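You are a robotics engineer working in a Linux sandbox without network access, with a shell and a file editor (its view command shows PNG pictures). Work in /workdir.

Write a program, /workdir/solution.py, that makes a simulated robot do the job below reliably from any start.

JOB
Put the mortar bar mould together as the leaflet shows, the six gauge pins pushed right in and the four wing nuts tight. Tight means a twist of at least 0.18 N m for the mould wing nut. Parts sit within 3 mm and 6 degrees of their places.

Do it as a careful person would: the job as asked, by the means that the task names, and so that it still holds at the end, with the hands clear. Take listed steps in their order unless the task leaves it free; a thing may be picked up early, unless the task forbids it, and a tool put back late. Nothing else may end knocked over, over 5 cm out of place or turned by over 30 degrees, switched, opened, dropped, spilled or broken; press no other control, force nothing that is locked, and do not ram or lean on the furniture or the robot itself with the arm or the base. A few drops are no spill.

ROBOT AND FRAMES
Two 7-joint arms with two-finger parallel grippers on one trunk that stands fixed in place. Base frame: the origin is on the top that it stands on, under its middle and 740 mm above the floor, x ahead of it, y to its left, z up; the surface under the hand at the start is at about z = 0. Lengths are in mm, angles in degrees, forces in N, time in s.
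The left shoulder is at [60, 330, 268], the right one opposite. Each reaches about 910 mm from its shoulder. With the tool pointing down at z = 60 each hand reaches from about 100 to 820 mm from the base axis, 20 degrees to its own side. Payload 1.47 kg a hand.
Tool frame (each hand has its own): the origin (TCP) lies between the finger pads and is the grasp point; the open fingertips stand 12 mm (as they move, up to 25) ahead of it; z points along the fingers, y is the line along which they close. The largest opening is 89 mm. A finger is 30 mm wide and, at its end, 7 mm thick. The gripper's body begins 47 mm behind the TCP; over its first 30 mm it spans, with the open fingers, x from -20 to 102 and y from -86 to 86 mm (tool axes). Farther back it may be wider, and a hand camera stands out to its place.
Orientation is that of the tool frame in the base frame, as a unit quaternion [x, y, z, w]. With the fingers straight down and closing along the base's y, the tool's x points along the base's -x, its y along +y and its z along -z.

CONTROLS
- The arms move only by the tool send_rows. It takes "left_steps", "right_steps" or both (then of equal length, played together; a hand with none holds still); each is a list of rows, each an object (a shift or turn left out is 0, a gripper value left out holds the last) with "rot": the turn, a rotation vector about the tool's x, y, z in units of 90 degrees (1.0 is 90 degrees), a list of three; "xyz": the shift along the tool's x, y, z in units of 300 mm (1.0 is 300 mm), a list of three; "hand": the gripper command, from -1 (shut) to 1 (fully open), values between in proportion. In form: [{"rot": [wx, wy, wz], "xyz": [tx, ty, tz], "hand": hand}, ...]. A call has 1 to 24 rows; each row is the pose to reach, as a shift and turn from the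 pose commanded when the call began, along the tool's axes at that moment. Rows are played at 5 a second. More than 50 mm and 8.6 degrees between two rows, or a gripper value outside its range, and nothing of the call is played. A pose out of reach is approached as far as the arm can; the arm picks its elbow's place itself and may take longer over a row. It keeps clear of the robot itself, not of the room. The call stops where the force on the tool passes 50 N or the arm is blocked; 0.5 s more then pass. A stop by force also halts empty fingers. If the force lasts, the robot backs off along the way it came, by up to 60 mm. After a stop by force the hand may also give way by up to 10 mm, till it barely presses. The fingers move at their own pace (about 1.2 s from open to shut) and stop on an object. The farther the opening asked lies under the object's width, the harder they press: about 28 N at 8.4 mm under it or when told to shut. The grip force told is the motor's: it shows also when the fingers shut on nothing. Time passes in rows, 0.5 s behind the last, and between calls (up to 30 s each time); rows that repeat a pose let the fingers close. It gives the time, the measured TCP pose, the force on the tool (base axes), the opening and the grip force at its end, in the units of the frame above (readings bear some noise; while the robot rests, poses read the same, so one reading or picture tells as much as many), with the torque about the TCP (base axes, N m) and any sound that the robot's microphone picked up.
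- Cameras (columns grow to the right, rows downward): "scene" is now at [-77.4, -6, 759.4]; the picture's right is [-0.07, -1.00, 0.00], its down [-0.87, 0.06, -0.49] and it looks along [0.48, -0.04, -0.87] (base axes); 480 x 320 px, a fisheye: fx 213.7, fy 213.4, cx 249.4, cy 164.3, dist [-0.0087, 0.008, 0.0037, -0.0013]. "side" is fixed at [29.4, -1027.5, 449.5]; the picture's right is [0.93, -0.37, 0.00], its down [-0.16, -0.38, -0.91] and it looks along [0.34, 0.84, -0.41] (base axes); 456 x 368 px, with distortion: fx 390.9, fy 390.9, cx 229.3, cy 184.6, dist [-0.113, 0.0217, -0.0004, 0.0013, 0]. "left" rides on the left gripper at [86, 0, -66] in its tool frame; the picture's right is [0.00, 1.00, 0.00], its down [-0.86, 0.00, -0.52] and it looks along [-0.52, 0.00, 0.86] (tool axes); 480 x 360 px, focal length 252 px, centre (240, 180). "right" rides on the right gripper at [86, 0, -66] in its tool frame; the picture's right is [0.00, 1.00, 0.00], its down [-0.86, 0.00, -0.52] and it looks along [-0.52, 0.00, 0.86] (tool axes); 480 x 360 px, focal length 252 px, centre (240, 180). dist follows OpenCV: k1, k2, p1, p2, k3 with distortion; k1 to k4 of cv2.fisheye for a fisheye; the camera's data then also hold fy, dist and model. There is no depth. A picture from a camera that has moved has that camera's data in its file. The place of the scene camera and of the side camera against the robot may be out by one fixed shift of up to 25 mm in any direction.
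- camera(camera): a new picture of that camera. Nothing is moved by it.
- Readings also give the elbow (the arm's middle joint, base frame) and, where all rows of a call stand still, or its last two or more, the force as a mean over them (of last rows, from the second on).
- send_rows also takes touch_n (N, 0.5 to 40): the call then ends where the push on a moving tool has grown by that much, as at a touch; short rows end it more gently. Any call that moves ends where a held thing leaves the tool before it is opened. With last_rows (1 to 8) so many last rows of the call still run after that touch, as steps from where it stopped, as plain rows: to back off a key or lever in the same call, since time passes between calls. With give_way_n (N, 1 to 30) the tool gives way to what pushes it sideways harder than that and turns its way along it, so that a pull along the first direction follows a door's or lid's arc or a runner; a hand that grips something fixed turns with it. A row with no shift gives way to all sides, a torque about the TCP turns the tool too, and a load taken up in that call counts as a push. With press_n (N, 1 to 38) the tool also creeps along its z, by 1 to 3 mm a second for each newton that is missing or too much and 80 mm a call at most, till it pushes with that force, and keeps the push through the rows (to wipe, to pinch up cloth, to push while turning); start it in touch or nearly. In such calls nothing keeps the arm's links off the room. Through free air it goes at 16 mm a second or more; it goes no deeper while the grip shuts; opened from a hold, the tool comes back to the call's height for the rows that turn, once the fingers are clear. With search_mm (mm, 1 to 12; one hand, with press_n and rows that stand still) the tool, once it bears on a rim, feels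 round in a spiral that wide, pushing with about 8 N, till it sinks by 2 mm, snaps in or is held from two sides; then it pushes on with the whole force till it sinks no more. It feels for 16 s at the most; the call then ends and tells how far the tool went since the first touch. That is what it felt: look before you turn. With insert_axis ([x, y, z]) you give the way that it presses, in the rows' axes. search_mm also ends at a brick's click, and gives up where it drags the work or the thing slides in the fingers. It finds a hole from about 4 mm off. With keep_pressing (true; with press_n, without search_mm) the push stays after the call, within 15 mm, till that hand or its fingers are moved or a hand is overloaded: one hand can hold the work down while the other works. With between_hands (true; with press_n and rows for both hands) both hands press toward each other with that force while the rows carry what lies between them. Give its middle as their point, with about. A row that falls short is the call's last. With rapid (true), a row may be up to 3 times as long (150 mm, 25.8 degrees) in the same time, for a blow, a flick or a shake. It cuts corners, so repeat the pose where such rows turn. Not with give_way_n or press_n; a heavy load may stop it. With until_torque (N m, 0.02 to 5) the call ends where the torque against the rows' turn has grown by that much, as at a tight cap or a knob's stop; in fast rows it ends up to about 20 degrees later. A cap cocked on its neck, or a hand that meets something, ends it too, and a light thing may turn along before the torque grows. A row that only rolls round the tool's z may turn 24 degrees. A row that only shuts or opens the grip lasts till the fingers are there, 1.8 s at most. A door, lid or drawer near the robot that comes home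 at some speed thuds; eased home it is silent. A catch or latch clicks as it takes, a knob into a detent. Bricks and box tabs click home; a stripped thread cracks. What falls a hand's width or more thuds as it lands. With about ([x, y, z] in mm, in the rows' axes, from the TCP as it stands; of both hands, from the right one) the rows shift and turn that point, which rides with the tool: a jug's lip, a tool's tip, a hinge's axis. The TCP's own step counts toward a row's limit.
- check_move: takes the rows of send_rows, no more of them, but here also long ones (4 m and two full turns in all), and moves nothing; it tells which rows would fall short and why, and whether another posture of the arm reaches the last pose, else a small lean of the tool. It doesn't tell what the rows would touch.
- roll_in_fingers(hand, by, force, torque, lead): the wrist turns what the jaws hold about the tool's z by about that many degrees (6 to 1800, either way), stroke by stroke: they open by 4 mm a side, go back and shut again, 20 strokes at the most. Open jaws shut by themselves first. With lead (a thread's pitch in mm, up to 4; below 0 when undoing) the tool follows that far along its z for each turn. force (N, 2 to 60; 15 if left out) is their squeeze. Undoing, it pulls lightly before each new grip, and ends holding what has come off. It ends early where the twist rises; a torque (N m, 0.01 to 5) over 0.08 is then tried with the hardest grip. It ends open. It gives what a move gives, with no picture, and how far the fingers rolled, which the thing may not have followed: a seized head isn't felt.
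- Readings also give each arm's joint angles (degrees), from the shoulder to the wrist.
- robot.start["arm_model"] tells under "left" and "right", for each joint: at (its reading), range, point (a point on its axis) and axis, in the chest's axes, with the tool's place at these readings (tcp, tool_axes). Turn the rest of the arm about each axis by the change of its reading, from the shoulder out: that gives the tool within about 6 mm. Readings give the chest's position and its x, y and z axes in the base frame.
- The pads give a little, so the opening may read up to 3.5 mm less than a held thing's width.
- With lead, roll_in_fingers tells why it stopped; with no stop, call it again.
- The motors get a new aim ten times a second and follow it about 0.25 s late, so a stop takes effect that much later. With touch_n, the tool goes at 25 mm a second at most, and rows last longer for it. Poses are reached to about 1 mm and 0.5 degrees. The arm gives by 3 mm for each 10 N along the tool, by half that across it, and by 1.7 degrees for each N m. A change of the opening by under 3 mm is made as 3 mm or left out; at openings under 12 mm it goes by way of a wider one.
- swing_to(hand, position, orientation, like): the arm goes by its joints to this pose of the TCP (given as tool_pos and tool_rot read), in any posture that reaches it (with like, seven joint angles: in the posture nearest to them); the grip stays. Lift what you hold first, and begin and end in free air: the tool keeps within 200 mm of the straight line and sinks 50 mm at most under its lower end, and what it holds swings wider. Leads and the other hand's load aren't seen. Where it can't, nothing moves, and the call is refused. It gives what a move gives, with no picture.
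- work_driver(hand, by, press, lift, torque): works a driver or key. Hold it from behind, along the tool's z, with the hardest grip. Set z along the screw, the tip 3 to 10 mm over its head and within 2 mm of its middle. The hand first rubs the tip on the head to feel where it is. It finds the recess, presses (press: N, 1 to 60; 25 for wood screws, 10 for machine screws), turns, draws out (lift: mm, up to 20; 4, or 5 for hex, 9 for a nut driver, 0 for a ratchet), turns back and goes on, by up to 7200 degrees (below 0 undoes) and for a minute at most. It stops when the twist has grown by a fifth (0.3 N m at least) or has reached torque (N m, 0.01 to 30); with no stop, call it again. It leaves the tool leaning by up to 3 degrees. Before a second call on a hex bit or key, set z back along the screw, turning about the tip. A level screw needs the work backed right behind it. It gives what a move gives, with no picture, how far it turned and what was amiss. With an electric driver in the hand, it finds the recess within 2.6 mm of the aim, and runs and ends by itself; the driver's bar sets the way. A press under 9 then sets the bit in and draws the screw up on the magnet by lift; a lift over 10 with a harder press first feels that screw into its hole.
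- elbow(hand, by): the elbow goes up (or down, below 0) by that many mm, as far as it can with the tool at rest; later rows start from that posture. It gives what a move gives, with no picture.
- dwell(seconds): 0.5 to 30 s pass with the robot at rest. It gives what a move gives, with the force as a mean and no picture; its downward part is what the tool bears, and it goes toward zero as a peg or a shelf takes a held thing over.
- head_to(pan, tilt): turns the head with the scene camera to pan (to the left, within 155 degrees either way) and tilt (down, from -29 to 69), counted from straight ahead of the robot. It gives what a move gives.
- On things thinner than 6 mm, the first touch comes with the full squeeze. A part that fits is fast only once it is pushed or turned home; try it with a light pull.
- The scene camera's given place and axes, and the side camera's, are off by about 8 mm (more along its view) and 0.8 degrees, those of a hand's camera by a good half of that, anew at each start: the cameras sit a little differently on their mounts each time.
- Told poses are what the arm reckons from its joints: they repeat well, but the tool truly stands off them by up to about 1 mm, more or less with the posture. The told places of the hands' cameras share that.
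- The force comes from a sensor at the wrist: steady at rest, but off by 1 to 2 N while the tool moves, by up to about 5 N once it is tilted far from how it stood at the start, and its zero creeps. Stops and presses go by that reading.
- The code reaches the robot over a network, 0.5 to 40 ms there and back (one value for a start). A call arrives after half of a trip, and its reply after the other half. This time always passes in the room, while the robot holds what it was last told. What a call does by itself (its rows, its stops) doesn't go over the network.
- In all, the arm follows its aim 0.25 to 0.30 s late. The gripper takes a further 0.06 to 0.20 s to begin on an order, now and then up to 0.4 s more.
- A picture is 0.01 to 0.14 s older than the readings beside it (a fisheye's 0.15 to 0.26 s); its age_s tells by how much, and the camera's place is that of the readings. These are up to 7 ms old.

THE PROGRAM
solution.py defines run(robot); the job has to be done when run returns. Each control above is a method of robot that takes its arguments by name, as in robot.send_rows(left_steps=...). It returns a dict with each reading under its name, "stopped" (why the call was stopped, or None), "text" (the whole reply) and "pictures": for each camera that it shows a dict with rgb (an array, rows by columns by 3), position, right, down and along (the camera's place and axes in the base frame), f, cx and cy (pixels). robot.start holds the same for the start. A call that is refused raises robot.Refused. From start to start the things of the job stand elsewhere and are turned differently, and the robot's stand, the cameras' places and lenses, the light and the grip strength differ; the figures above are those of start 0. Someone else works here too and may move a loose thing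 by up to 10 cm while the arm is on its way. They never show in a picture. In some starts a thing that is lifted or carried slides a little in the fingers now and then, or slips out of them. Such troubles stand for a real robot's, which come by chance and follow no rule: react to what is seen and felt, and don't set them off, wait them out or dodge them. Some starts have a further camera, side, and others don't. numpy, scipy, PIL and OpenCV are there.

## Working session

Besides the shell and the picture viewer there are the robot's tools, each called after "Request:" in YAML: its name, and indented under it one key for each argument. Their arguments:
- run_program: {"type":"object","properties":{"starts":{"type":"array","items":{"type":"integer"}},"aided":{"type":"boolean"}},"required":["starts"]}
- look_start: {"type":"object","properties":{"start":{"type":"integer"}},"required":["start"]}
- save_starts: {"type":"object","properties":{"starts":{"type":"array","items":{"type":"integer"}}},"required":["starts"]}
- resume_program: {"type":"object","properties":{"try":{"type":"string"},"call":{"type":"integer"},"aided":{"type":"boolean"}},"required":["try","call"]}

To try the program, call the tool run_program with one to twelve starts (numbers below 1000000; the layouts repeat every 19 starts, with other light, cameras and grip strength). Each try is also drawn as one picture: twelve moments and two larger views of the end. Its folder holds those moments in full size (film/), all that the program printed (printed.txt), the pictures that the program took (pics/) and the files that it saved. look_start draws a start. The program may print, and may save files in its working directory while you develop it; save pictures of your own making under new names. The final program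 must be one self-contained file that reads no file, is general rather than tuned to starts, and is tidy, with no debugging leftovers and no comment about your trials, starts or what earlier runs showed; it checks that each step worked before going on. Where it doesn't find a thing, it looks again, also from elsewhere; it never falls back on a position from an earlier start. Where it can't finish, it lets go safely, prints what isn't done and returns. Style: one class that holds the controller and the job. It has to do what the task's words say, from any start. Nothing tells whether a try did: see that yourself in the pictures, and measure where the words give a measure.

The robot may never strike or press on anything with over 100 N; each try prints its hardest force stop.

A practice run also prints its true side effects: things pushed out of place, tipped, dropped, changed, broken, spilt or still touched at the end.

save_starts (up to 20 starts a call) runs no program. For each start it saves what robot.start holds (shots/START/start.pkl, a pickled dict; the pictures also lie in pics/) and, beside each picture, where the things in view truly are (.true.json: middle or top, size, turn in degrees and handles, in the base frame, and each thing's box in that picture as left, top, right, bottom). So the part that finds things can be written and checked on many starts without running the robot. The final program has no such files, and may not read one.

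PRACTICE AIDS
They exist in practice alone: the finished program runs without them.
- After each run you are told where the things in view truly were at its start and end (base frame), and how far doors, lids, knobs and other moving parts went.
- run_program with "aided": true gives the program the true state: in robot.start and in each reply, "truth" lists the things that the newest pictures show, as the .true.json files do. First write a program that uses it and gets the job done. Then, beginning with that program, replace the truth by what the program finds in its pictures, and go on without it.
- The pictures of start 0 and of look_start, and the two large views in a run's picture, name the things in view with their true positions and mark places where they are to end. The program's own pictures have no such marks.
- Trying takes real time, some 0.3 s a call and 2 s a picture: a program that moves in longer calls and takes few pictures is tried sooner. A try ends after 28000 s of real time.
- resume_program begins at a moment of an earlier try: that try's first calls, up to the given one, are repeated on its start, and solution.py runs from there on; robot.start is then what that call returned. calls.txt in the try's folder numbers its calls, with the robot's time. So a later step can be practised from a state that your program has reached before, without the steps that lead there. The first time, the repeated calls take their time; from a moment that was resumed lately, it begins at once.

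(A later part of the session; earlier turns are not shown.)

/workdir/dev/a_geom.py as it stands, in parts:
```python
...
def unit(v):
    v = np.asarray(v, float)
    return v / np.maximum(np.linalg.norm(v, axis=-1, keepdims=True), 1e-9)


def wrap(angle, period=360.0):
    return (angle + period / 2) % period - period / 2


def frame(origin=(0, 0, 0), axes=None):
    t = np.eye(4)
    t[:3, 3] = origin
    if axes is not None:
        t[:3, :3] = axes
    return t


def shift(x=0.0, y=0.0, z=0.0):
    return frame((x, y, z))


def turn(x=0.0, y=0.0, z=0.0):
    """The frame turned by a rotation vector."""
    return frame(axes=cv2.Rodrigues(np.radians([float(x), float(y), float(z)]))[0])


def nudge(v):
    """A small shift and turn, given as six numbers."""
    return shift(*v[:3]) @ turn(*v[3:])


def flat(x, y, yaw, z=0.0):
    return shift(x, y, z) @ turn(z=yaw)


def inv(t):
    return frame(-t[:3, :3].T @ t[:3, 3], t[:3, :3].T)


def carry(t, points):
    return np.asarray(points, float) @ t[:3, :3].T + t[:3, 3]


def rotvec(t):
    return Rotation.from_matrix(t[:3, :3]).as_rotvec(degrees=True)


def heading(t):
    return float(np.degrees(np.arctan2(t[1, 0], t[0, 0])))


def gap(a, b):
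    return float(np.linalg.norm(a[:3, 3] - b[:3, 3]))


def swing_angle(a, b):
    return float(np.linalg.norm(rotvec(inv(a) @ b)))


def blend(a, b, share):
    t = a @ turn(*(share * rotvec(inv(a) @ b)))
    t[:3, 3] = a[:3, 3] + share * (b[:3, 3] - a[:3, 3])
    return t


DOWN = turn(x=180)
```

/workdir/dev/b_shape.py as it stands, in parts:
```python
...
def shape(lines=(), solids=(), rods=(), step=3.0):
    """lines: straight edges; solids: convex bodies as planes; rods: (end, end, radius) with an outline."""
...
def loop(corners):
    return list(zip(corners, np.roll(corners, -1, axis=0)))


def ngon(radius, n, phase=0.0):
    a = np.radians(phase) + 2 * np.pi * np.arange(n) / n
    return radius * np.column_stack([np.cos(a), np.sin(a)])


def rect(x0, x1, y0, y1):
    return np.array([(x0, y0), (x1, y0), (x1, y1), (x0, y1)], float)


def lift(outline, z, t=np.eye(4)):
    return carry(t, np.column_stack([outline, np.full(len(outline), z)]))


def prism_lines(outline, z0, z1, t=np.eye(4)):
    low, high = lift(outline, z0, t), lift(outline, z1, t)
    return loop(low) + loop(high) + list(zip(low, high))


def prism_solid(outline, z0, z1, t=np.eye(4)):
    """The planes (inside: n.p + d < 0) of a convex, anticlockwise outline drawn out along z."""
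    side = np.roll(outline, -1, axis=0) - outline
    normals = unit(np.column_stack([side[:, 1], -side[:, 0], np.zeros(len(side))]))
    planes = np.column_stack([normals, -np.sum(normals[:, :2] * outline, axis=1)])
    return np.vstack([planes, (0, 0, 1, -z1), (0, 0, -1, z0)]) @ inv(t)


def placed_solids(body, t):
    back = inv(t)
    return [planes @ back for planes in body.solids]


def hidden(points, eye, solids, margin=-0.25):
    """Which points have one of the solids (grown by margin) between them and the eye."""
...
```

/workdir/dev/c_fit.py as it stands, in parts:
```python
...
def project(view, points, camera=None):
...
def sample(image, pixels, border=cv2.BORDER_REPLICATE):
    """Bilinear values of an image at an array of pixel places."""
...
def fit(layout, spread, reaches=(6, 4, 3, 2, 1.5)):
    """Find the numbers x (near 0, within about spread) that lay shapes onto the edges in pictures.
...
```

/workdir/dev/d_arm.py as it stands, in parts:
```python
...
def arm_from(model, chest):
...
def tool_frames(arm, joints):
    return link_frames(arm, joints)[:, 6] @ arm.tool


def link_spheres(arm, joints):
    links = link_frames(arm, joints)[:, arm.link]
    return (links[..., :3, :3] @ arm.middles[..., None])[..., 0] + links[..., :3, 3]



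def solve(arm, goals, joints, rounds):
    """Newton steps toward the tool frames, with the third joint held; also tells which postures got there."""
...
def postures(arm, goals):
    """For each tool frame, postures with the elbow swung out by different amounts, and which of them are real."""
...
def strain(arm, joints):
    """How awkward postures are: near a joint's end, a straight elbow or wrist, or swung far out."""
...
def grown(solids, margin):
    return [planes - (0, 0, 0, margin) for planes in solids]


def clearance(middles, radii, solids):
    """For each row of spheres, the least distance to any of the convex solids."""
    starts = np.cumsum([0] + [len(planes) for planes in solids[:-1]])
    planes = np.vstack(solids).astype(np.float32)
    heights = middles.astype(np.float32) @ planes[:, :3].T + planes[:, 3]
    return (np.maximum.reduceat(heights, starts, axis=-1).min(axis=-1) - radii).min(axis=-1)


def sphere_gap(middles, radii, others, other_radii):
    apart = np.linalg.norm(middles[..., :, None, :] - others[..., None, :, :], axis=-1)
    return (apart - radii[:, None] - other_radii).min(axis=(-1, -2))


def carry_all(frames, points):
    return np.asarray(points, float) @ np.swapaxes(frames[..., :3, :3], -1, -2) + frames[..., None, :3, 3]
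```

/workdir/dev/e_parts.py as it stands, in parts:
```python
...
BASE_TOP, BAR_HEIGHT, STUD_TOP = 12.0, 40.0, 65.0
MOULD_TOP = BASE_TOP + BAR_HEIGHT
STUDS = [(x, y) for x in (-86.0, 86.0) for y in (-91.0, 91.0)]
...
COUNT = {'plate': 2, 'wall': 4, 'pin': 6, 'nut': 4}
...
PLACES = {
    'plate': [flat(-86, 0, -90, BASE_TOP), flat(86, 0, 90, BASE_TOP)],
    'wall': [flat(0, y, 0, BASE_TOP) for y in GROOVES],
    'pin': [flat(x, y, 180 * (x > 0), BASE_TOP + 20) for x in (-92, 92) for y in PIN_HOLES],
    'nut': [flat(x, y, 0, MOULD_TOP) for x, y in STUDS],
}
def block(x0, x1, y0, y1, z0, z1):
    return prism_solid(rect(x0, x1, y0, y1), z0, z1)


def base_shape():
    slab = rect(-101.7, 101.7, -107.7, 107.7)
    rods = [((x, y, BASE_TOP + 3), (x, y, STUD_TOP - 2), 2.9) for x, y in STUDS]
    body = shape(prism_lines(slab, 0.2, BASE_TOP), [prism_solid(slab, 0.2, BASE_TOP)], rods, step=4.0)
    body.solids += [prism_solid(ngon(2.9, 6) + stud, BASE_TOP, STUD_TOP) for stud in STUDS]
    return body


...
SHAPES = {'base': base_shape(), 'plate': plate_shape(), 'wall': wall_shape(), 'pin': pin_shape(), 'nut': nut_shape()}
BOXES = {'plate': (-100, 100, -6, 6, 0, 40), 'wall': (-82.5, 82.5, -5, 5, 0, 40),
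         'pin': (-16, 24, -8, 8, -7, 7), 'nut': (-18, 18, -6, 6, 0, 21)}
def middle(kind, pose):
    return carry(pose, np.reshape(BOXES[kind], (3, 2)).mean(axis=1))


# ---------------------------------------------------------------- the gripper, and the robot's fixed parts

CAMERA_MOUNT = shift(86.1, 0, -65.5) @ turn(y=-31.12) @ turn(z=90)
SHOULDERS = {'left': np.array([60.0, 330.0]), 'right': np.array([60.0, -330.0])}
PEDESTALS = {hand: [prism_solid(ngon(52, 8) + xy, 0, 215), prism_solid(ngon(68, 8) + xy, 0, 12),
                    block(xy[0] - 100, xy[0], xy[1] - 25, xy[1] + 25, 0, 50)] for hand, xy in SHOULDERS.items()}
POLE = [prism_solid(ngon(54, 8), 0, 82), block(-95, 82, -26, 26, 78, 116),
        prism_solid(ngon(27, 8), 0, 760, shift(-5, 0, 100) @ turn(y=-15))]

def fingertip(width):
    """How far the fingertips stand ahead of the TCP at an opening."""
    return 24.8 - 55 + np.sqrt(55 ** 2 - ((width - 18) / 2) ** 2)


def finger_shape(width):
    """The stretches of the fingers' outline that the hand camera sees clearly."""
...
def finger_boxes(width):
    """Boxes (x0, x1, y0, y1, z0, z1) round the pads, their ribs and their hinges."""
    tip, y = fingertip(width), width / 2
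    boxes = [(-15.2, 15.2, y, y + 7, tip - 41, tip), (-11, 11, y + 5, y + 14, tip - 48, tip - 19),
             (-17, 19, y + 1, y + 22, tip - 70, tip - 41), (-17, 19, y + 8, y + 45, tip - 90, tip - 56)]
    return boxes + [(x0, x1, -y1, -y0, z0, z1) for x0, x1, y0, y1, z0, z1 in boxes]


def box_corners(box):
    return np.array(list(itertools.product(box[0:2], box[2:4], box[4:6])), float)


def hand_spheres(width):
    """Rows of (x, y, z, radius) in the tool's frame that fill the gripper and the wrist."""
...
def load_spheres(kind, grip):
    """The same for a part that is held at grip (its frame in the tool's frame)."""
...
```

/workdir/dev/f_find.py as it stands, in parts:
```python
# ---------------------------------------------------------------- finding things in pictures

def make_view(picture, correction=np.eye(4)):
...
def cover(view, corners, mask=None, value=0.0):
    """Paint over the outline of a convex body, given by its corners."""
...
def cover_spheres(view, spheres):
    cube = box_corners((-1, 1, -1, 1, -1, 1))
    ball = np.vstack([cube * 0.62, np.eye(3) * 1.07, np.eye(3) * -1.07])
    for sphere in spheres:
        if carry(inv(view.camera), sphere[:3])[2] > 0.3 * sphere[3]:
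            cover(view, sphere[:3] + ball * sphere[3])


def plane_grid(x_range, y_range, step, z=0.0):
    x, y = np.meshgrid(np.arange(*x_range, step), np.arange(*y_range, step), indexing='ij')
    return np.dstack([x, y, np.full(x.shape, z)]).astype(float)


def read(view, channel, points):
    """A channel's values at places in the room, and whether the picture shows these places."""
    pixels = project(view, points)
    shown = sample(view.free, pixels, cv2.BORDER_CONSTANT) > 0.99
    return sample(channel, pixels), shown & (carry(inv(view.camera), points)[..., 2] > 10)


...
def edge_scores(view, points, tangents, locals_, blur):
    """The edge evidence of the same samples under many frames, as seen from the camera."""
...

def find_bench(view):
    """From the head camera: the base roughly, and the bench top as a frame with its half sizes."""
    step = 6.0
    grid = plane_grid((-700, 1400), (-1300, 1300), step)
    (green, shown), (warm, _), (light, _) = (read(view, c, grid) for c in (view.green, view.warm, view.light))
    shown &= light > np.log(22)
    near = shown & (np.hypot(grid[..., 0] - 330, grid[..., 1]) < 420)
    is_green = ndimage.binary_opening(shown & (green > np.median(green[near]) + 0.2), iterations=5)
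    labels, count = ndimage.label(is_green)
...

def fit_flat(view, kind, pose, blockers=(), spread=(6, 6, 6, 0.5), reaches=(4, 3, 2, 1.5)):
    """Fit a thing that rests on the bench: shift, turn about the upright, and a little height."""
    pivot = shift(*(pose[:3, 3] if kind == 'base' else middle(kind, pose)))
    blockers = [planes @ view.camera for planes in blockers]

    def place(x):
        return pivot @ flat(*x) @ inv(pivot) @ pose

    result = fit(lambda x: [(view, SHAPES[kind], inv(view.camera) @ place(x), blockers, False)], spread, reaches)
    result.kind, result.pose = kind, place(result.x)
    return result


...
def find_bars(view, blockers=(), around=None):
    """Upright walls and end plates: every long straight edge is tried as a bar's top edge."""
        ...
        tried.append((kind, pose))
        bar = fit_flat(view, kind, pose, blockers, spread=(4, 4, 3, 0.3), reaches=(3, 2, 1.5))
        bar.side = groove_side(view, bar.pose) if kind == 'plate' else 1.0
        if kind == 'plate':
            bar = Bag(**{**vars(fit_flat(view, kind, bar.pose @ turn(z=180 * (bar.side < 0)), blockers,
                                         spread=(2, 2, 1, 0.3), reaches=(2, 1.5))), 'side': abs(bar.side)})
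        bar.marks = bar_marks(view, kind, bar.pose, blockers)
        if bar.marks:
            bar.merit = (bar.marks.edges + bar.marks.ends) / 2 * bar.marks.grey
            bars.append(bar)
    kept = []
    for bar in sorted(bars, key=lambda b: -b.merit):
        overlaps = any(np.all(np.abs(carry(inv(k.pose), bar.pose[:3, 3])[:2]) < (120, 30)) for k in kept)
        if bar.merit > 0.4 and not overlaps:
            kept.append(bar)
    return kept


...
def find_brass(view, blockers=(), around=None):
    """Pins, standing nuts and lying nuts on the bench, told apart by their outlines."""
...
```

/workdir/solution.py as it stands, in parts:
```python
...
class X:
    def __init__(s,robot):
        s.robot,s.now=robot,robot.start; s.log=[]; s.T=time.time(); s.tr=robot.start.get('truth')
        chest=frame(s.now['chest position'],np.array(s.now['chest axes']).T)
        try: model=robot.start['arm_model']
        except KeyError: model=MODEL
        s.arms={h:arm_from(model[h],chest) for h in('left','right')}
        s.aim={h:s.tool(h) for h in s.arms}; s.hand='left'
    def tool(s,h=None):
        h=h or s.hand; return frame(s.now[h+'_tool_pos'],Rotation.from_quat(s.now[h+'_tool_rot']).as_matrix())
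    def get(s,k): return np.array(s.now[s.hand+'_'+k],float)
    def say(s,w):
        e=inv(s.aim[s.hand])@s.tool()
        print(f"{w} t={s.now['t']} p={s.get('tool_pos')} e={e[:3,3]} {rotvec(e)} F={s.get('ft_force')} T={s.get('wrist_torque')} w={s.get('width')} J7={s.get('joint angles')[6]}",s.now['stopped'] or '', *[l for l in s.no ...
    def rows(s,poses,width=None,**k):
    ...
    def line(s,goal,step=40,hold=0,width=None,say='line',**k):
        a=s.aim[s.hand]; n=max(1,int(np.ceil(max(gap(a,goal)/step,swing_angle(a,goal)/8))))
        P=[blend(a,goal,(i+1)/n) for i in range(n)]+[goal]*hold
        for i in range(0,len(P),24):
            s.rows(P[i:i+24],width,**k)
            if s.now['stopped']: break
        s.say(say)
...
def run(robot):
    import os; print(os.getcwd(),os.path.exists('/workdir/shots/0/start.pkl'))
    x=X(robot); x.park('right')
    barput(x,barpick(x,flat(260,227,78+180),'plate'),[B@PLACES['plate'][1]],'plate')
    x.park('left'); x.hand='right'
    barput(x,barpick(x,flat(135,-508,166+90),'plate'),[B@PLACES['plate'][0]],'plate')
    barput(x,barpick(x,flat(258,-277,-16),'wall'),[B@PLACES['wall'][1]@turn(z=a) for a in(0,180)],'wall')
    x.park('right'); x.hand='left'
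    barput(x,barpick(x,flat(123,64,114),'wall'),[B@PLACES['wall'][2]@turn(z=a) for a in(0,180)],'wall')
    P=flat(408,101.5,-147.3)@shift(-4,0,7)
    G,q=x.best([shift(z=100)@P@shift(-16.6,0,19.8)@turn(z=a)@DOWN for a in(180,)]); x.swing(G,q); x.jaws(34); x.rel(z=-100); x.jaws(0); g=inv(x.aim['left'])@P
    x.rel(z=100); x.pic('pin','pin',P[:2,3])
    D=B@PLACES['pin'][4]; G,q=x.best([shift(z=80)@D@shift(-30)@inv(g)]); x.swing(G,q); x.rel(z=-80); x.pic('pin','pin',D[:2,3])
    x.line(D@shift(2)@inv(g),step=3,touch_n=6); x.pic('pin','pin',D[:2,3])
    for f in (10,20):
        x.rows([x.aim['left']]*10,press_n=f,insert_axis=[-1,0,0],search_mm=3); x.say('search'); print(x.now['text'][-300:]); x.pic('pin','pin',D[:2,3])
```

```bash
cd /workdir/dev; python3 - <<'E'
import re
s=open('f_find.py').read()
a=s.index('def find_bench'); b=s.index('def fit_flat')
new='''def spot_base(view, around=None):
    """The green base, roughly: a frame that may be out by a quarter turn."""
    step = 4.0
    grid = plane_grid((-100, 900), (-700, 700), step, BASE_TOP)
    (green, shown), (light, _) = (read(view, channel, grid) for channel in (view.green, view.light))
    shown &= light > np.log(20)
    near = shown & (np.linalg.norm(grid - ((330, 0, 0) if around is None else around), axis=2) < 400)
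    if near.sum() < 500:
        return None
    is_green = shown & (green > np.percentile(green[near], 25) + 0.2)
    is_green = ndimage.binary_opening(ndimage.binary_closing(is_green, iterations=4), iterations=6)
    labels, count = ndimage.label(is_green)
    patches = [grid[labels == i + 1] for i in range(count)]
    patches = [p for p in patches if 0.3 < len(p) * step ** 2 / (204 * 216) < 1.4]
    if not patches:
        return None
    origin = np.zeros(3) if around is None else around
    patch = max(patches, key=lambda p: min(len(p) * step ** 2, 43000) - 20 * np.linalg.norm(p.mean(axis=0) - origin))
    (x, y), _, yaw = cv2.minAreaRect(patch[:, :2].astype(np.float32))
    return flat(x, y, yaw)


def leaflet_match(views, poses):
    """How well the leaflet's light sheet and dark figures show at each of the poses (-1 to 1)."""
    up, side = np.meshgrid(np.arange(8, 300, 14.0), np.arange(-203, 210, 14.0), indexing='ij')
    dark = (np.abs(side + 128) < 50) & (np.abs(up - 62) < 52)
    for y, x, wide, high in ((24, 62, 75, 46), (150, 185, 50, 28), (48, 188, 30, 18), (-55, 190, 38, 24)):
        dark |= np.abs(side - y) / wide + np.abs(up - x) / high < 1
    places = carry_all(poses @ LEAFLET_FACE, np.column_stack([up.ravel(), side.ravel(), np.zeros(up.size)]))
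    total = 0
    for view in views:
        blur = 6 * view.f[0] / np.linalg.norm(places.mean(axis=(0, 1)) - view.camera[:3, 3])
        value, shown = read(view, cv2.GaussianBlur(np.exp(view.light), (0, 0), blur), places)
        count = np.maximum(shown.sum(axis=1, keepdims=True), 1)
        a, b = ((c - (c * shown).sum(axis=1, keepdims=True) / count) * shown for c in (value, -1.0 * dark.ravel()))
        total += (a * b).sum(1) / np.sqrt(((a * a).sum(1) + 1) * ((b * b).sum(1) + 15))
    return total / len(views)


def settle_leaflet(views, pose):
    for size in (16, 12, 8, 4, 2):
        poses = np.array([pose @ flat(size * i, size * j, size * k / 4)
                          for i, j, k in itertools.product((-1, 0, 1), repeat=3)])
        match = leaflet_match(views, poses)
        pose = poses[match.argmax()]
    return Bag(pose=pose, match=float(match.max()))


def spot_leaflet(views, base):
    """The leaflet's foot, with x pointing away from its reader; it stands somewhere behind the base."""
    leads = []
    for yaw in np.arange(-120, 121, 7.5):
        poses = np.array([flat(*base[:2, 3], yaw) @ shift(x, y)
                          for x in range(130, 440, 24) for y in range(-240, 241, 24)])
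        match = leaflet_match(views[-1:], poses)
        leads.append((match.max(), poses[match.argmax()]))
    leads.sort(key=lambda lead: -lead[0])
    return max((settle_leaflet(views, pose) for _, pose in leads[:5]), key=lambda found: found.match)


def guess_camera(views):
    """The hand camera's shift on its mount, roughly, from the fingers' outline at several openings."""
    offsets = np.array(list(itertools.product(np.arange(-18, 19, 1.5), np.arange(-18, 19, 1.5), range(-15, 16, 3))))
    locals_ = np.repeat(inv(CAMERA_MOUNT)[None], len(offsets), axis=0)
    locals_[:, :3, 3] -= offsets
    total = 0
    for view in views:
        body = finger_shape(view.width)
        evidence, pixels = edge_scores(view, body.points[::3], body.tangents[::3], locals_, 1.8)
        pads = [(x, s * (view.width / 2 + 3), fingertip(view.width) - z) for s in (1, -1)
                for x, z in ((15, 5), (15, 15), (0, 4), (-11, 5), (-11, 20))]
        light = sample(view.light, project(view, carry_all(locals_, pads), np.eye(4)))
        total += evidence.mean(axis=1) - 0.3 * light.mean(axis=1)
    return shift(*offsets[total.argmax()])


'''
s=s[:a]+new+s[b:]
s=s.replace('''def fit_flat(view, kind, pose, blockers=(), spread=(6, 6, 6, 0.5), reaches=(4, 3, 2, 1.5)):
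    """Fit a thing that rests on the bench: shift, turn about the upright, and a little height."""
    pivot = shift(*(pose[:3, 3] if kind == 'base' else middle(kind, pose)))
    blockers = [planes @ view.camera for planes in blockers]

    def place(x):
        return pivot @ flat(*x) @ inv(pivot) @ pose

    result = fit(lambda x: [(view, SHAPES[kind], inv(view.camera) @ place(x), blockers, False)], spread, reaches)
    result.kind, result.pose = kind, place(result.x)
    return result
''','''def fit_level(view, body, pose, pivot, blockers, spread, reaches):
    """Fit a thing that rests on something level: shift, turn about the upright, and a little height."""
    blockers = [planes @ view.camera for planes in blockers]

    def place(x):
        return shift(*pivot) @ flat(*x) @ shift(*-pivot) @ pose

    result = fit(lambda x: [(view, body, inv(view.camera) @ place(x), blockers, False)], spread, reaches)
    result.pose = place(result.x)
    return result


def fit_flat(view, kind, pose, blockers=(), spread=(6, 6, 6, 0.5), reaches=(4, 3, 2, 1.5)):
    result = fit_level(view, SHAPES[kind], pose, middle(kind, pose), blockers, spread, reaches)
    result.kind = kind
    return result
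''')
open('f_find.py','w').write(s)
s=open('e_parts.py').read()
s=s.replace('''    body = shape(prism_lines(slab, 0.2, BASE_TOP), [prism_solid(slab, 0.2, BASE_TOP)], rods, step=4.0)''','''    body = shape(prism_lines(slab, 0.4, BASE_TOP - 0.4), [prism_solid(slab, 0.4, BASE_TOP - 0.4)], rods, step=4.0)''')
s=s.replace('''

# ---------------------------------------------------------------- the gripper, and''','''

def box_solid(box, pose):
    return block(*box) @ inv(pose)


def joined(bodies):
    """One shape made of (shape, frame) pairs."""
    return Bag(points=np.vstack([carry(t, b.points) for b, t in bodies]), step=4.0,
               tangents=np.vstack([b.tangents @ t[:3, :3].T for b, t in bodies]),
               owner=np.concatenate([b.owner for b, _ in bodies]),
               solids=[planes for b, t in bodies for planes in placed_solids(b, t)],
               rods=[(carry(t, p), carry(t, q), r) for b, t in bodies for p, q, r in b.rods])


# The workplace, in the frame of the leaflet's foot: the leaflet leans in front of the bench's back wall.
LEAFLET_FACE = turn(y=-60)
LEAFLET_SIDE = np.array([(-3.0, 0), (200, 0), (200, 268), (150, 268)])
LEAFLET_SHEET = shape(loop(lift(rect(0, 300, -210, 210), 0, LEAFLET_FACE)), step=4.0)
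BENCH = rect(-600, 190, -630, 630)
BENCH_TOP = np.array([[0.0, 0, 1, 0]])
WALLS = [np.array([[-1.0, 0, 0, 190]]), np.array([[0.0, 1, 0, 680]])]


# ---------------------------------------------------------------- the gripper, and''')
open('e_parts.py','w').write(s)
E
cat > h_main.py <<'E'

# ---------------------------------------------------------------- the controller and the job

HANDS = ('left', 'right')
WIDE = 88.0
TRAVEL_FLOOR = 72.0
REST = np.array([0.0, -15, 0, 55, 0, 100, 0])


class Mishap(Exception):
    """A step went wrong; the job looks again and tries once more."""


class Assembler:
    def __init__(self, robot):
        self.robot, self.now, self.hand = robot, robot.start, HANDS[0]
        chest = frame(self.now['chest position'], np.array(self.now['chest axes']).T)
        self.arms = {hand: arm_from(robot.start['arm_model'][hand], chest) for hand in HANDS}
        self.skew = {hand: np.eye(4) for hand in HANDS}
        self.aims = {hand: self.tool(hand) for hand in HANDS}
        self.mounts = {hand: np.eye(4) for hand in HANDS}
        self.loads = {hand: None for hand in HANDS}
        self.base = self.leaflet = self.cells = None
        self.loose = []
        self.fitted = {kind: set() for kind in COUNT}
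        self.dice = np.random.default_rng(0)

    # ------------------------------------------------------------ readings and plain moves

    @property
    def aim(self):
        """The pose that the working hand was last told to take."""
        return self.aims[self.hand]

    @property
    def load(self):
        return self.loads[self.hand]

    def reading(self, name, hand=None):
        return np.array(self.now[f'{hand or self.hand}_{name}'], float)

    def tool(self, hand=None):
        """The measured pose, in the frame in which that hand's camera last told its place."""
        axes = Rotation.from_quat(self.reading('tool_rot', hand)).as_matrix()
        return self.skew[hand or self.hand] @ frame(self.reading('tool_pos', hand), axes)

    def play(self, poses, width=None, along=None, **options):
        """Send rows to the working hand; tells why they were stopped, if they were."""
        steps = [inv(self.aim) @ pose for pose in poses]
        rows = [{'xyz': (step[:3, 3] / 300).tolist(), 'rot': (rotvec(step) / 90).tolist()} for step in steps]
        if width is not None:
            rows[0]['hand'] = float(np.clip(width / 44.5 - 1, -1, 1))
        if along is not None:
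            options['insert_axis'] = (self.aim[:3, :3].T @ along).tolist()
        self.now = self.robot.send_rows(**{f'{self.hand}_steps': rows}, **options)
        stopped = self.now['stopped'] or ('out of reach' if 'out of reach' in self.now['text'] else None)
        self.aims[self.hand] = self.tool() if stopped or 'press_n' in options else poses[-1]
        return stopped

    def glide(self, goal, step=35.0, rest=0, **options):
        """Move in a straight line, by step mm a row, and stand for rest rows."""
        count = int(max(gap(self.aim, goal) / step, swing_angle(self.aim, goal) / 8)) + 1
        poses = [blend(self.aim, goal, (i + 1) / count) for i in range(count)] + [goal] * rest
        for i in range(0, len(poses), 24):
            stopped = self.play(poses[i:i + 24], **options)
            if stopped:
                return stopped
        return None

    def jaws(self, width):
        if width == 0 or abs(width - self.reading('width')) > 3:
            self.play([self.aim], width)
        return float(self.reading('width'))

    # ------------------------------------------------------------ obstacles

    def room(self):
        solids = grown(POLE, 6)
        if self.leaflet is not None:
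            leaflet = prism_solid(LEAFLET_SIDE, -214, 214, turn(x=90))
            solids += [planes @ inv(self.leaflet) for planes in grown([leaflet], 4) + WALLS]
        return solids + [planes for hand in HANDS for planes in PEDESTALS[hand]]

    def mould(self, without=None):
        """Solids for the base and what is on it, but for one (kind, place)."""
        solids = [box_solid((-102, 102, -108, 108, 0, BASE_TOP), self.base)]
        for i, (x, y) in enumerate(STUDS):
            reach, top = (19, 80) if i in self.fitted['nut'] else (3, STUD_TOP)
            if without != ('nut', i) and (without is None or without[0] != 'plate'):
                solids.append(box_solid((x - reach, x + reach, y - reach, y + reach, MOULD_TOP * (reach > 3), top), self.base))
        for kind in ('plate', 'wall', 'pin'):
            solids += [box_solid(BOXES[kind], self.base @ PLACES[kind][i])
                       for i in self.fitted[kind] if without != (kind, i)]
        return solids

    def clutter(self, without=None):
        return [box_solid(BOXES[part.kind], part.pose) for part in self.loose if part is not without]

    @staticmethod
    def bulk(width, load=None):
        spheres = hand_spheres(width)
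        return spheres if load is None else np.vstack([spheres, load_spheres(load.kind, load.grip)])

    def arm_spheres(self, hand, joints=None):
        """The whole arm with its load, as it stands or at other joint angles."""
        arm, spheres = self.arms[hand], self.bulk(self.reading('width', hand), self.loads[hand])
        joints = (self.reading('joint angles', hand) if joints is None else joints)[None]
        middles = np.vstack([link_spheres(arm, joints)[0], carry(tool_frames(arm, joints)[0], spheres[:, :3])])
        return np.column_stack([middles, np.concatenate([arm.radii, spheres[:, 3]])])

    def arm_room(self, hand, joints, spheres, solids, other):
        """How far the arm's links keep from the solids, and all of it from itself and from the other arm."""
        arm = self.arms[hand]
        links, tool = link_spheres(arm, joints), carry_all(tool_frames(arm, joints), spheres[:, :3])
        upper, stout = arm.link <= 2, spheres[:, 3] >= 5
        everything = np.concatenate([links, tool[:, stout]], axis=1)
        radii = np.concatenate([arm.radii, spheres[stout, 3]])
        return np.min([clearance(links[:, 2:], arm.radii[2:], solids + [BENCH_TOP]) - 8,
                       sphere_gap(tool, spheres[:, 3], links[:, upper], arm.radii[upper]) - 12,
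                       sphere_gap(everything, radii, other[:, :3], other[:, 3]) - 20], axis=0)

    # ------------------------------------------------------------ planning

    def stations(self, hand, chains, spheres, solids, other=None):
        """For chains of tool poses, each passed in straight lines: a cost, and the joints at its first pose."""
        chains = np.asarray(chains)
        costs, starts = np.full(len(chains), np.inf), np.zeros((len(chains), 7))
        arm, room = self.arms[hand], self.room()
        other = self.arm_spheres(HANDS[hand == 'left'], REST) if other is None else other
        middles = carry_all(chains, spheres[:, :3])
        space = clearance(middles, spheres[:, 3], solids + room).min(axis=1)
        good = (space > 0.5) & ((middles[..., 2] - spheres[:, 3]).min(axis=(1, 2)) > -1)
        good &= clearance(middles[:, 0], spheres[:, 3], room) > 12
        good &= np.linalg.norm(carry_all(chains[:, -1], [(0, 0, -247)])[:, 0] - arm.points[0], axis=1) < 730
        good = np.flatnonzero(good)
        if len(good) == 0:
            return costs, starts
        joints, real = postures(arm, chains[good, -1])
        owner, joints = np.repeat(good, real.shape[1])[real.ravel()], joints[real]
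        cost = np.maximum(10 - space[owner], 0) / 8
        for i in reversed(range(chains.shape[1])):
            joints, real = solve(arm, chains[owner, i], joints, 1 if i == chains.shape[1] - 1 else 5)
            cost = cost + np.where(real, strain(arm, joints), np.inf) / chains.shape[1]
            owner, joints, cost = (a[np.isfinite(cost)] for a in (owner, joints, cost))
            if len(owner) == 0:
                return costs, starts
            left = self.arm_room(hand, joints, spheres, solids + room, other)
            cost = cost + np.where(left > 5, np.maximum(45 - left, 0) / 30, np.inf) / chains.shape[1]
        for k in np.argsort(-cost):
            costs[owner[k]], starts[owner[k]] = cost[k], joints[k]
        return costs, starts

    def route(self, goal):
        """Postures from here to the goal, such that the joints can go evenly from each to the next."""
        arm, start = self.arms[self.hand], self.reading('joint angles')
        spheres = self.bulk(self.reading('width'), self.load)
        solids = self.room() + grown([BENCH_TOP], TRAVEL_FLOOR)
        other = self.arm_spheres(HANDS[self.hand == 'left'])

        def space(joints):
            tool = clearance(carry_all(tool_frames(arm, joints), spheres[:, :3]), spheres[:, 3], solids)
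            return np.minimum(tool, self.arm_room(self.hand, joints, spheres, solids, other))

        def clear(a, b):
            shares = np.linspace(0, 1, int(np.abs((b - a) * (1, 1, 1, 1, 0.6, 0.6, 0.3)).max() / 2.5) + 3)
            joints = a + np.outer(shares, b - a)
            left = space(joints)
            away = np.abs(joints[:, None, :6] - (start[:6], goal[:6])).max(axis=2)
            return bool(np.all(left > np.minimum((ends - 3 + away).min(axis=1), 20)))

        ends = space(np.array([start, goal]))
        if clear(start, goal):
            return [goal]
        vias = start + self.dice.uniform(-0.1, 1.1, (500, 7)) * (goal - start)
        vias[:, :6] += self.dice.normal(size=(500, 6)) * self.dice.uniform(3, 40, (500, 1))
        vias = vias[np.isfinite(strain(arm, vias))]
        vias = sorted(vias[space(vias) > 30], key=lambda v: np.linalg.norm(v - start) + np.linalg.norm(v - goal))[:80]
        firsts, lasts = [], []
        for via in vias + [np.append(REST[:6], (start[6] + goal[6]) / 2)]:
            out, back = clear(start, via), clear(via, goal)
            if out and back:
                return [via, goal]
            firsts += [via] * out
            lasts += [via] * back
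        for a, b in itertools.product(firsts[:10], lasts[:10]):
            if clear(a, b):
                return [a, b, goal]
        raise Mishap('no free way for the arm')

    def travel(self, joints, pose=None):
        """Swing the working arm to a posture, in stretches over which the tool keeps near a straight line."""
        arm = self.arms[self.hand]
        pending = self.route(joints)
        while pending:
            start, goal = self.reading('joint angles'), pending[0]
            path = tool_frames(arm, start + np.outer(np.linspace(0, 1, 15), goal - start))[:, :3, 3]
            bow = np.linalg.norm(path - np.linspace(path[0], path[-1], 15), axis=1).max()
            if bow > 110 or path[:, 2].min() < min(path[0, 2], path[-1, 2]) - 30:
                pending.insert(0, (start + goal) / 2)
                continue
            target = tool_frames(arm, goal[None])[0] if pose is None or len(pending) > 1 else pose
            try:
                self.now = self.robot.swing_to(hand=self.hand, position=target[:3, 3].tolist(), like=goal.tolist(),
                                               orientation=Rotation.from_matrix(target[:3, :3]).as_quat().tolist())
            except self.robot.Refused as refusal:
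                raise Mishap(f'swing refused: {refusal}') from None
            self.skew[self.hand] = np.eye(4)
            self.aims[self.hand] = self.tool() if self.now['stopped'] else target
            if self.now['stopped']:
                raise Mishap(f'swing {self.now["stopped"]}')
            pending.pop(0)

    def park(self):
        joints = self.reading('joint angles')
        if np.abs(joints - REST)[:6].max() > 12:
            self.travel(np.append(REST[:6], np.clip(joints[6], -90, 90)))

    def use(self, hand):
        if hand != self.hand:
            self.park()
            self.hand = hand

    def effort(self, hand, joints):
        """A cost for getting that hand to these postures."""
        return np.abs(joints - self.reading('joint angles', hand)).max(axis=-1) / 300 + 0.5 * (hand != self.hand)

    # ------------------------------------------------------------ looking

    def look(self):
        """A picture from the working hand, with the robot masked out."""
        picture = self.robot.camera(camera=self.hand)['pictures'][self.hand]
        view = make_view(picture, self.mounts[self.hand])
        view.width = float(self.reading('width'))
        drift = view.tool @ inv(self.tool())
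        self.skew[self.hand], self.aims[self.hand] = drift @ self.skew[self.hand], drift @ self.aim
        self.mask(view)
        return view

    def mask(self, view):
        view.free[:] = 1
        for box in finger_boxes(view.width):
            cover(view, carry(view.tool, box_corners(np.add(box, (-1, 1) * 3))))
        cover_spheres(view, self.arm_spheres(HANDS[self.hand == 'left']) + (0, 0, 0, 10))
        cover_spheres(view, self.arm_spheres(self.hand)[:6] + (0, 0, 0, 10))
        for corners in STAND:
            cover(view, corners)

    def mask_bench(self, view):
        """Mark where the picture shows the bench top, and take its colour."""
        view.open = np.zeros_like(view.free)
        cover(view, np.vstack([lift(BENCH, z, self.leaflet) for z in (0, 30)]), view.open, 1.0)
        cover(view, np.vstack([lift(LEAFLET_SIDE, z, self.leaflet @ turn(x=90)) for z in (-216, 216)]), view.open)
        cover(view, carry(self.base, box_corners((-103, 103, -109, 109, 0, BASE_TOP))), view.open)
        for kind, places in self.fitted.items():
            for i in places:
                box = (-21, 21, -21, 21, 0, 28) if kind == 'nut' else np.add(BOXES[kind], (-2, 2) * 3)
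                cover(view, carry(self.base @ PLACES[kind][i], box_corners(box)), view.open)
        view.open *= view.free
        view.bench_warm = float(np.median(view.warm[view.open > 0.5])) if view.open.sum() > 2000 else None

    def viewpoints(self, hand, targets, distances, pitches, yaws=range(0, 360, 30)):
        """Tool poses that have a target in the upper middle of the picture, with their costs and joints."""
        poses = np.array([shift(*target) @ turn(z=yaw) @ DOWN @ turn(y=pitch - 22) @ shift(z=-distance)
                          @ turn(y=22) @ shift(*-CAMERA_MOUNT[:3, 3]) for target, distance, pitch, yaw
                          in itertools.product(targets, distances, pitches, yaws)])
        spheres = self.bulk(WIDE, self.loads[hand])
        costs, joints = self.stations(hand, poses[:, None], spheres, grown([BENCH_TOP], TRAVEL_FLOOR + 15))
        return poses, costs, joints

    def look_at(self, target, distances, pitches, liking=lambda pose: 0.0):
        poses, costs, joints = self.viewpoints(self.hand, [target], distances, pitches)
        costs = costs + self.effort(self.hand, joints) + [liking(pose) for pose in poses]
        if not np.isfinite(costs.min()):
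            raise Mishap('no place to look from')
        self.travel(joints[costs.argmin()], poses[costs.argmin()])
        self.play([self.aim])
        return self.look()

    def head_view(self, pan, tilt):
        self.now = self.robot.head_to(pan=float(pan), tilt=float(tilt))
        self.now = self.robot.dwell(seconds=0.5)
        view = make_view(self.robot.camera(camera='scene')['pictures']['scene'])
        for hand in HANDS:
            cover_spheres(view, self.arm_spheres(hand) + (0, 0, 0, 10))
        return view

    def get_bearings(self):
        """With both arms raised, find the base and the leaflet with the head camera."""
        for hand in HANDS:
            self.hand = hand
            self.park()
        for pan in (0, 45, -45, 90, -90):
            first = self.head_view(pan, 60)
            base = spot_base(first)
            if base is None:
                continue
            second = self.head_view(np.degrees(np.arctan2(base[1, 3], base[0, 3] + 77)), 52)
            leaflet = spot_leaflet([first, second], base)
            if leaflet.match > 0.35:
                self.base, self.leaflet = base, leaflet.pose
                return
        raise Mishap('the base and the leaflet are not to be seen')

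    def calibrate(self):
        """Find how the hand camera sits on its mount, from the fingers and from three views of the bare base."""
        views = []
        for width in (WIDE, 50, 16):
            self.jaws(width)
            turns = [heading(view.tool) for view in views]
            views.append(self.look_at(self.base[:3, 3], (290, 340), (12, 28), lambda pose: sum(
                4 * max(0.0, 1 - abs(wrap(heading(pose) - other)) / 110) for other in turns)))
        rough = guess_camera(views) if np.allclose(self.mounts[self.hand], np.eye(4)) else self.mounts[self.hand]
        fingers = [finger_shape(view.width) for view in views]

        def own(mount):
            return [(view, body, inv(CAMERA_MOUNT @ mount), [], True) for view, body in zip(views, fingers)]

        rough = rough @ nudge(fit(lambda x: own(rough @ nudge(x)), (3, 3, 3, 0.5, 0.5, 0.5), (4, 3, 2, 1.5)).x)
        for view in views:
            view.camera = view.told @ rough
            self.mask(view)
        fits = [found for found in map(self.find_base, views) if found]
        if not fits:
            raise Mishap('the hand camera does not find the base')
        base = max(fits, key=lambda found: found.score * found.count).pose

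        def layout(x):
            mount = rough @ nudge(x[:6])
            return own(mount) + [(view, SHAPES['base'], inv(view.told @ mount) @ base @ flat(*x[6:]), [], False)
                                 for view in views]

        result = fit(layout, (2, 2, 2, 0.6, 0.6, 0.6, 4, 4, 2, 0.7), (7, 5, 3, 2, 1.5, 1.5))
        if result.score < 0.55:
            raise Mishap('the hand camera could not be calibrated')
        self.mounts[self.hand], self.base = rough @ nudge(result.x[:6]), base @ flat(*result.x[6:])
        return result

    def mould_shape(self):
        bodies = [(SHAPES[kind], PLACES[kind][i]) for kind in ('plate', 'wall', 'pin') for i in self.fitted[kind]]
        body = joined([(SHAPES['base'], np.eye(4))] + bodies)
        body.solids += [prism_solid(ngon(19, 8) + STUDS[i], MOULD_TOP, 80) for i in self.fitted['nut']]
        return body

    def find_base(self, view):
        """Find the base anywhere in a picture that shows most of it."""
        rough = spot_base(view, self.base[:3, 3])
        if rough is None:
            return None
        fits = []
        for quarter in range(4):
            pose = rough @ turn(z=90 * quarter)
            if abs(wrap(heading(pose) - heading(self.base))) <= 90:
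                fits.append(fit_level(view, self.mould_shape(), pose, pose[:3, 3], [], (10, 10, 5, 0.5), (9, 6, 4, 3, 2, 1.5)))
        best = max(fits, key=lambda found: found.score)
        return best if best.score > 0.5 else None

    def read_leaflet(self):
        """Pin the leaflet down with the hand camera: parts may lie close to its foot."""
        ahead = self.leaflet[:3, 0]
        view = self.look_at(carry(self.leaflet, (30, 0, 50)), (340, 400), (30, 45),
                            lambda pose: 3 * (1 - unit(pose[:2, 0]) @ ahead[:2]))
        rough = settle_leaflet([view], self.leaflet)
        sheet = fit_level(view, LEAFLET_SHEET, rough.pose, rough.pose[:3, 3], [], (8, 8, 3, 0.5), (8, 5, 3, 2))
        if rough.match > 0.3:
            self.leaflet = sheet.pose if sheet.score > 0.4 else rough.pose
        return rough, sheet

    def take_stock(self, view, around=None):
        """Bring the list of loose parts up to date with a picture."""
        self.mask_bench(view)
        if view.bench_warm is None:
            return []
        blockers = self.mould()
        bars = find_bars(view, blockers, around)
        blockers = blockers + [box_solid(BOXES[bar.kind], bar.pose) for bar in bars]
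        found = [part for part in bars + find_brass(view, blockers, around) if self.on_bench(part)]
        for part in found:
            part.spot = middle(part.kind, part.pose)
            part.trust = part.merit * part.whole * min(1.0, 300 / np.linalg.norm(part.spot - view.camera[:3, 3])) ** 0.5
            rivals = [old for old in self.loose if overlap(old, part)]
            if all(part.trust > 0.9 * old.trust for old in rivals) and part.trust > 0.35:
                self.loose = [old for old in self.loose if all(old is not rival for rival in rivals)] + [part]
        return found

    def on_bench(self, part):
        x, y, _ = carry(inv(self.leaflet), middle(part.kind, part.pose))
        return BENCH[0, 0] < x < BENCH[2, 0] and BENCH[0, 1] < y < BENCH[2, 1]

    def missing(self, kind):
        """How many parts of a kind are unaccounted for."""
        return COUNT[kind] - len(self.fitted[kind]) - sum(part.kind == kind for part in self.loose)

    def search(self, enough, limit=14):
        """Look over the bench, each time where the least has been seen, till enough() parts are known."""
        cells = carry(self.leaflet, plane_grid((-590, 190), (-620, 630), 20.0).reshape(-1, 3))
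        under = np.all(np.abs(carry(inv(self.base), cells)[:, :2]) < 110, axis=1)
        behind = np.all(np.abs(carry(inv(self.leaflet), cells)[:, :2] - (100, 0)) < (100, 210), axis=1)
        interest = np.exp(-0.5 * (np.linalg.norm(cells - self.base[:3, 3], axis=1) / 330) ** 2) * ~under * ~behind
        targets = carry(self.leaflet, plane_grid((-520, 100), (-525, 530), 150.0).reshape(-1, 3))
        options = []
        for hand in HANDS:
            poses, costs, joints = self.viewpoints(hand, targets, (340,), (18, 36), range(0, 360, 60))
            for i in np.flatnonzero(costs < 3):
                options.append(Bag(hand=hand, pose=poses[i], cost=costs[i], joints=joints[i],
                                   sight=self.sight(poses[i] @ CAMERA_MOUNT, cells)))
        for _ in range(limit):
            if enough() or not options:
                return
            best = max(options, key=lambda o: interest @ o.sight / (4 + o.cost + 2 * self.effort(o.hand, o.joints)))
            options = [option for option in options if option is not best]
            self.use(best.hand)
            self.jaws(WIDE)
            self.travel(best.joints, best.pose)
            view = self.look()
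            self.take_stock(view)
            interest = interest * np.where(best.sight & (read(view, view.open, cells)[0] > 0.5), 0.2, 1.0)

    def sight(self, camera, points):
        """Which points a hand camera would show well."""
        x, y, z = carry(inv(camera), points).T
        good = (np.abs(x) < 0.8 * z) & (y > -0.55 * z) & (y < 0.25 * z)
        good &= np.linalg.norm(points[:, :2] - camera[:2, 3], axis=1) < 0.9 * camera[2, 3]
        good[good] = ~hidden(points[good], camera[:3, 3], self.room() + self.mould()[:1], margin=10)
        return good
E
cat >> e_parts.py <<'E'


def overlap(a, b):
    """Whether two sightings are of the same spot, so that only one of them can be right."""
    for one, other in ((a, b), (b, a)):
        inside = carry(inv(one.pose), middle(other.kind, other.pose))
        box = np.reshape(BOXES[one.kind], (3, 2))
        if np.all((inside > box[:, 0] - 14) & (inside < box[:, 1] + 14)):
            return True
    return False
E
python3 - <<'E'
s=open('/workdir/dev/e_parts.py').read()
s=s.replace('''

def fingertip(width):''','''STAND = [np.vstack([lift(ngon(radius, 12) + xy, z) for z in (0, top)])
         for xy in SHOULDERS.values() for radius, top in ((72, 14), (56, 215))]
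STAND += [lift(rect(-40, 60, y - 28, y + 28), z) for y in (330, -330) for z in (0,)][:0]
STAND += [np.vstack([lift(rect(-42, 60, y - 28, y + 28), z) for z in (0, 52)]) for y in (330, -330)]
STAND += [np.vstack([lift(ngon(56, 12), z) for z in (0, 82)]),
          np.vstack([lift(rect(-95, 84, -28, 28), z) for z in (76, 118)]),
          np.vstack([lift(ngon(30, 12), z, shift(-5, 0, 100) @ turn(y=-15)) for z in (0, 560)])]


def fingertip(width):''').replace('''STAND += [lift(rect(-40, 60, y - 28, y + 28), z) for y in (330, -330) for z in (0,)][:0]
''','')
open('/workdir/dev/e_parts.py','w').write(s)
s=open('/workdir/dev/f_find.py').read()
s=s.replace("            bar.merit = (bar.marks.edges + bar.marks.ends) / 2 * bar.marks.grey\n","            bar.merit, bar.whole = (bar.marks.edges + bar.marks.ends) / 2 * bar.marks.grey, True\n")
open('/workdir/dev/f_find.py','w').write(s)
E
cat > z_dev.py <<'E'

import pickle, time, os, copy, traceback
np.set_printoptions(precision=2,suppress=True,linewidth=200)
NAMES={'plate':'end plate','wall':'mould wall','pin':'gauge pin','nut':'mould wing nut'}
class Spy:
    "logs pictures, states and truth for offline work"
    def __init__(s,robot):
        s.r=robot; s.Refused=robot.Refused; s.start=robot.start; s.truth=robot.start.get('truth'); s.job=None; s.n=0; s.T=time.time(); s.calls=0; s.f=open('trace.txt','w')
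    def __getattr__(s,name):
        def call(**k):
            s.calls+=1
            try: o=getattr(s.r,name)(**k)
            except s.r.Refused as e:
                print(s.calls,name,'REFUSED',e,file=s.f,flush=True); raise
            j=s.job
            if name=='camera':
                s.truth=o.get('truth'); s.n+=1
                where=[f.name for f in traceback.extract_stack() if f.name not in('call','look','<module>')][-3:]
                pickle.dump(dict(picture=o['pictures'][k['camera']],camera=k['camera'],truth=s.truth,state=j.snapshot(),where=where,call=s.calls),open(f'v{s.n:03d}.pkl','wb'))
                print(s.calls,'camera',k['camera'],f'v{s.n:03d}',where,file=s.f,flush=True)
            elif name!='check_move':
                h=j.hand; extra=[l for l in o['text'].split('\n') if (':' not in l[:26] or l.startswith(('sound','heard'))) and 'joints allow' not in l and not l.startswith('stopped')]
                print(s.calls,name,h,len(k.get(h+'_steps',[])),{a:b for a,b in k.items() if a in('touch_n','press_n','search_mm','until_torque','give_way_n')},'t',o['t'],o[h+'_tool_pos'],'F',o[h+'_ft_force'],'T',o[h+'_wrist_torque'],'w',o[h+'_width'],o[h+'_grip_force'],'q',np.round(o[h+'_joint angles']).astype(int).tolist(),(o['stopped'] or '')[:90],extra or '',file=s.f,flush=True)
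            return o
        return call
class Dev(Assembler):
    def snapshot(s):
        d={k:v for k,v in vars(s).items() if k not in('robot','now','dice') and not callable(v)}
        d['now']={k:v for k,v in s.now.items() if k not in('pictures','truth')}
        return d
    def say(s,*a):
        print(f"[{s.robot.calls} t={s.now['t']} real={time.time()-s.robot.T:.0f}]",*a); print('   #',*a,file=s.robot.f,flush=True)
    def truth(s,kind,spot):
        L=[t for t in s.robot.truth or [] if t['name']==NAMES.get(kind,'mould base')]
        if L:
            t=min(L,key=lambda t:np.linalg.norm(np.array(t['centre'])-spot)); return np.array(t['centre']),t['yaw'],t['tilt']
E
cat > r1.py <<'E'
def run(robot):
    spy=Spy(robot); j=Dev(spy); spy.job=j
    j.get_bearings(); j.say('bearings',j.base[:2,3],j.leaflet[:2,3],heading(j.leaflet))
    for hand in HANDS[::-1]:
        j.use(hand); r=j.calibrate(); j.say('cal',hand,j.mounts[hand][:3,3],rotvec(j.mounts[hand]),r.x[:6],round(r.score,2),j.base[:3,3],heading(j.base),j.truth('base',j.base[:3,3]))
    a,b=j.read_leaflet(); j.say('leaflet',round(a.match,2),b.x,round(b.score,2),j.leaflet[:3,3],heading(j.leaflet))
    j.search(lambda: all(j.missing(k)<=0 for k in COUNT)); j.say('missing',{k:j.missing(k) for k in COUNT},spy.n)
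E
cat > mk.sh <<'E'
#!/bin/bash
cd /workdir/dev; cat a_geom.py b_shape.py c_fit.py d_arm.py e_parts.py f_find.py g_*.py h_main.py i_*.py z_dev.py $1 > ../solution.py 2>/dev/null
python3 -c "import ast;ast.parse(open('/workdir/solution.py').read())"
E
./mk.sh r1.py
```

```text
(no output)
```

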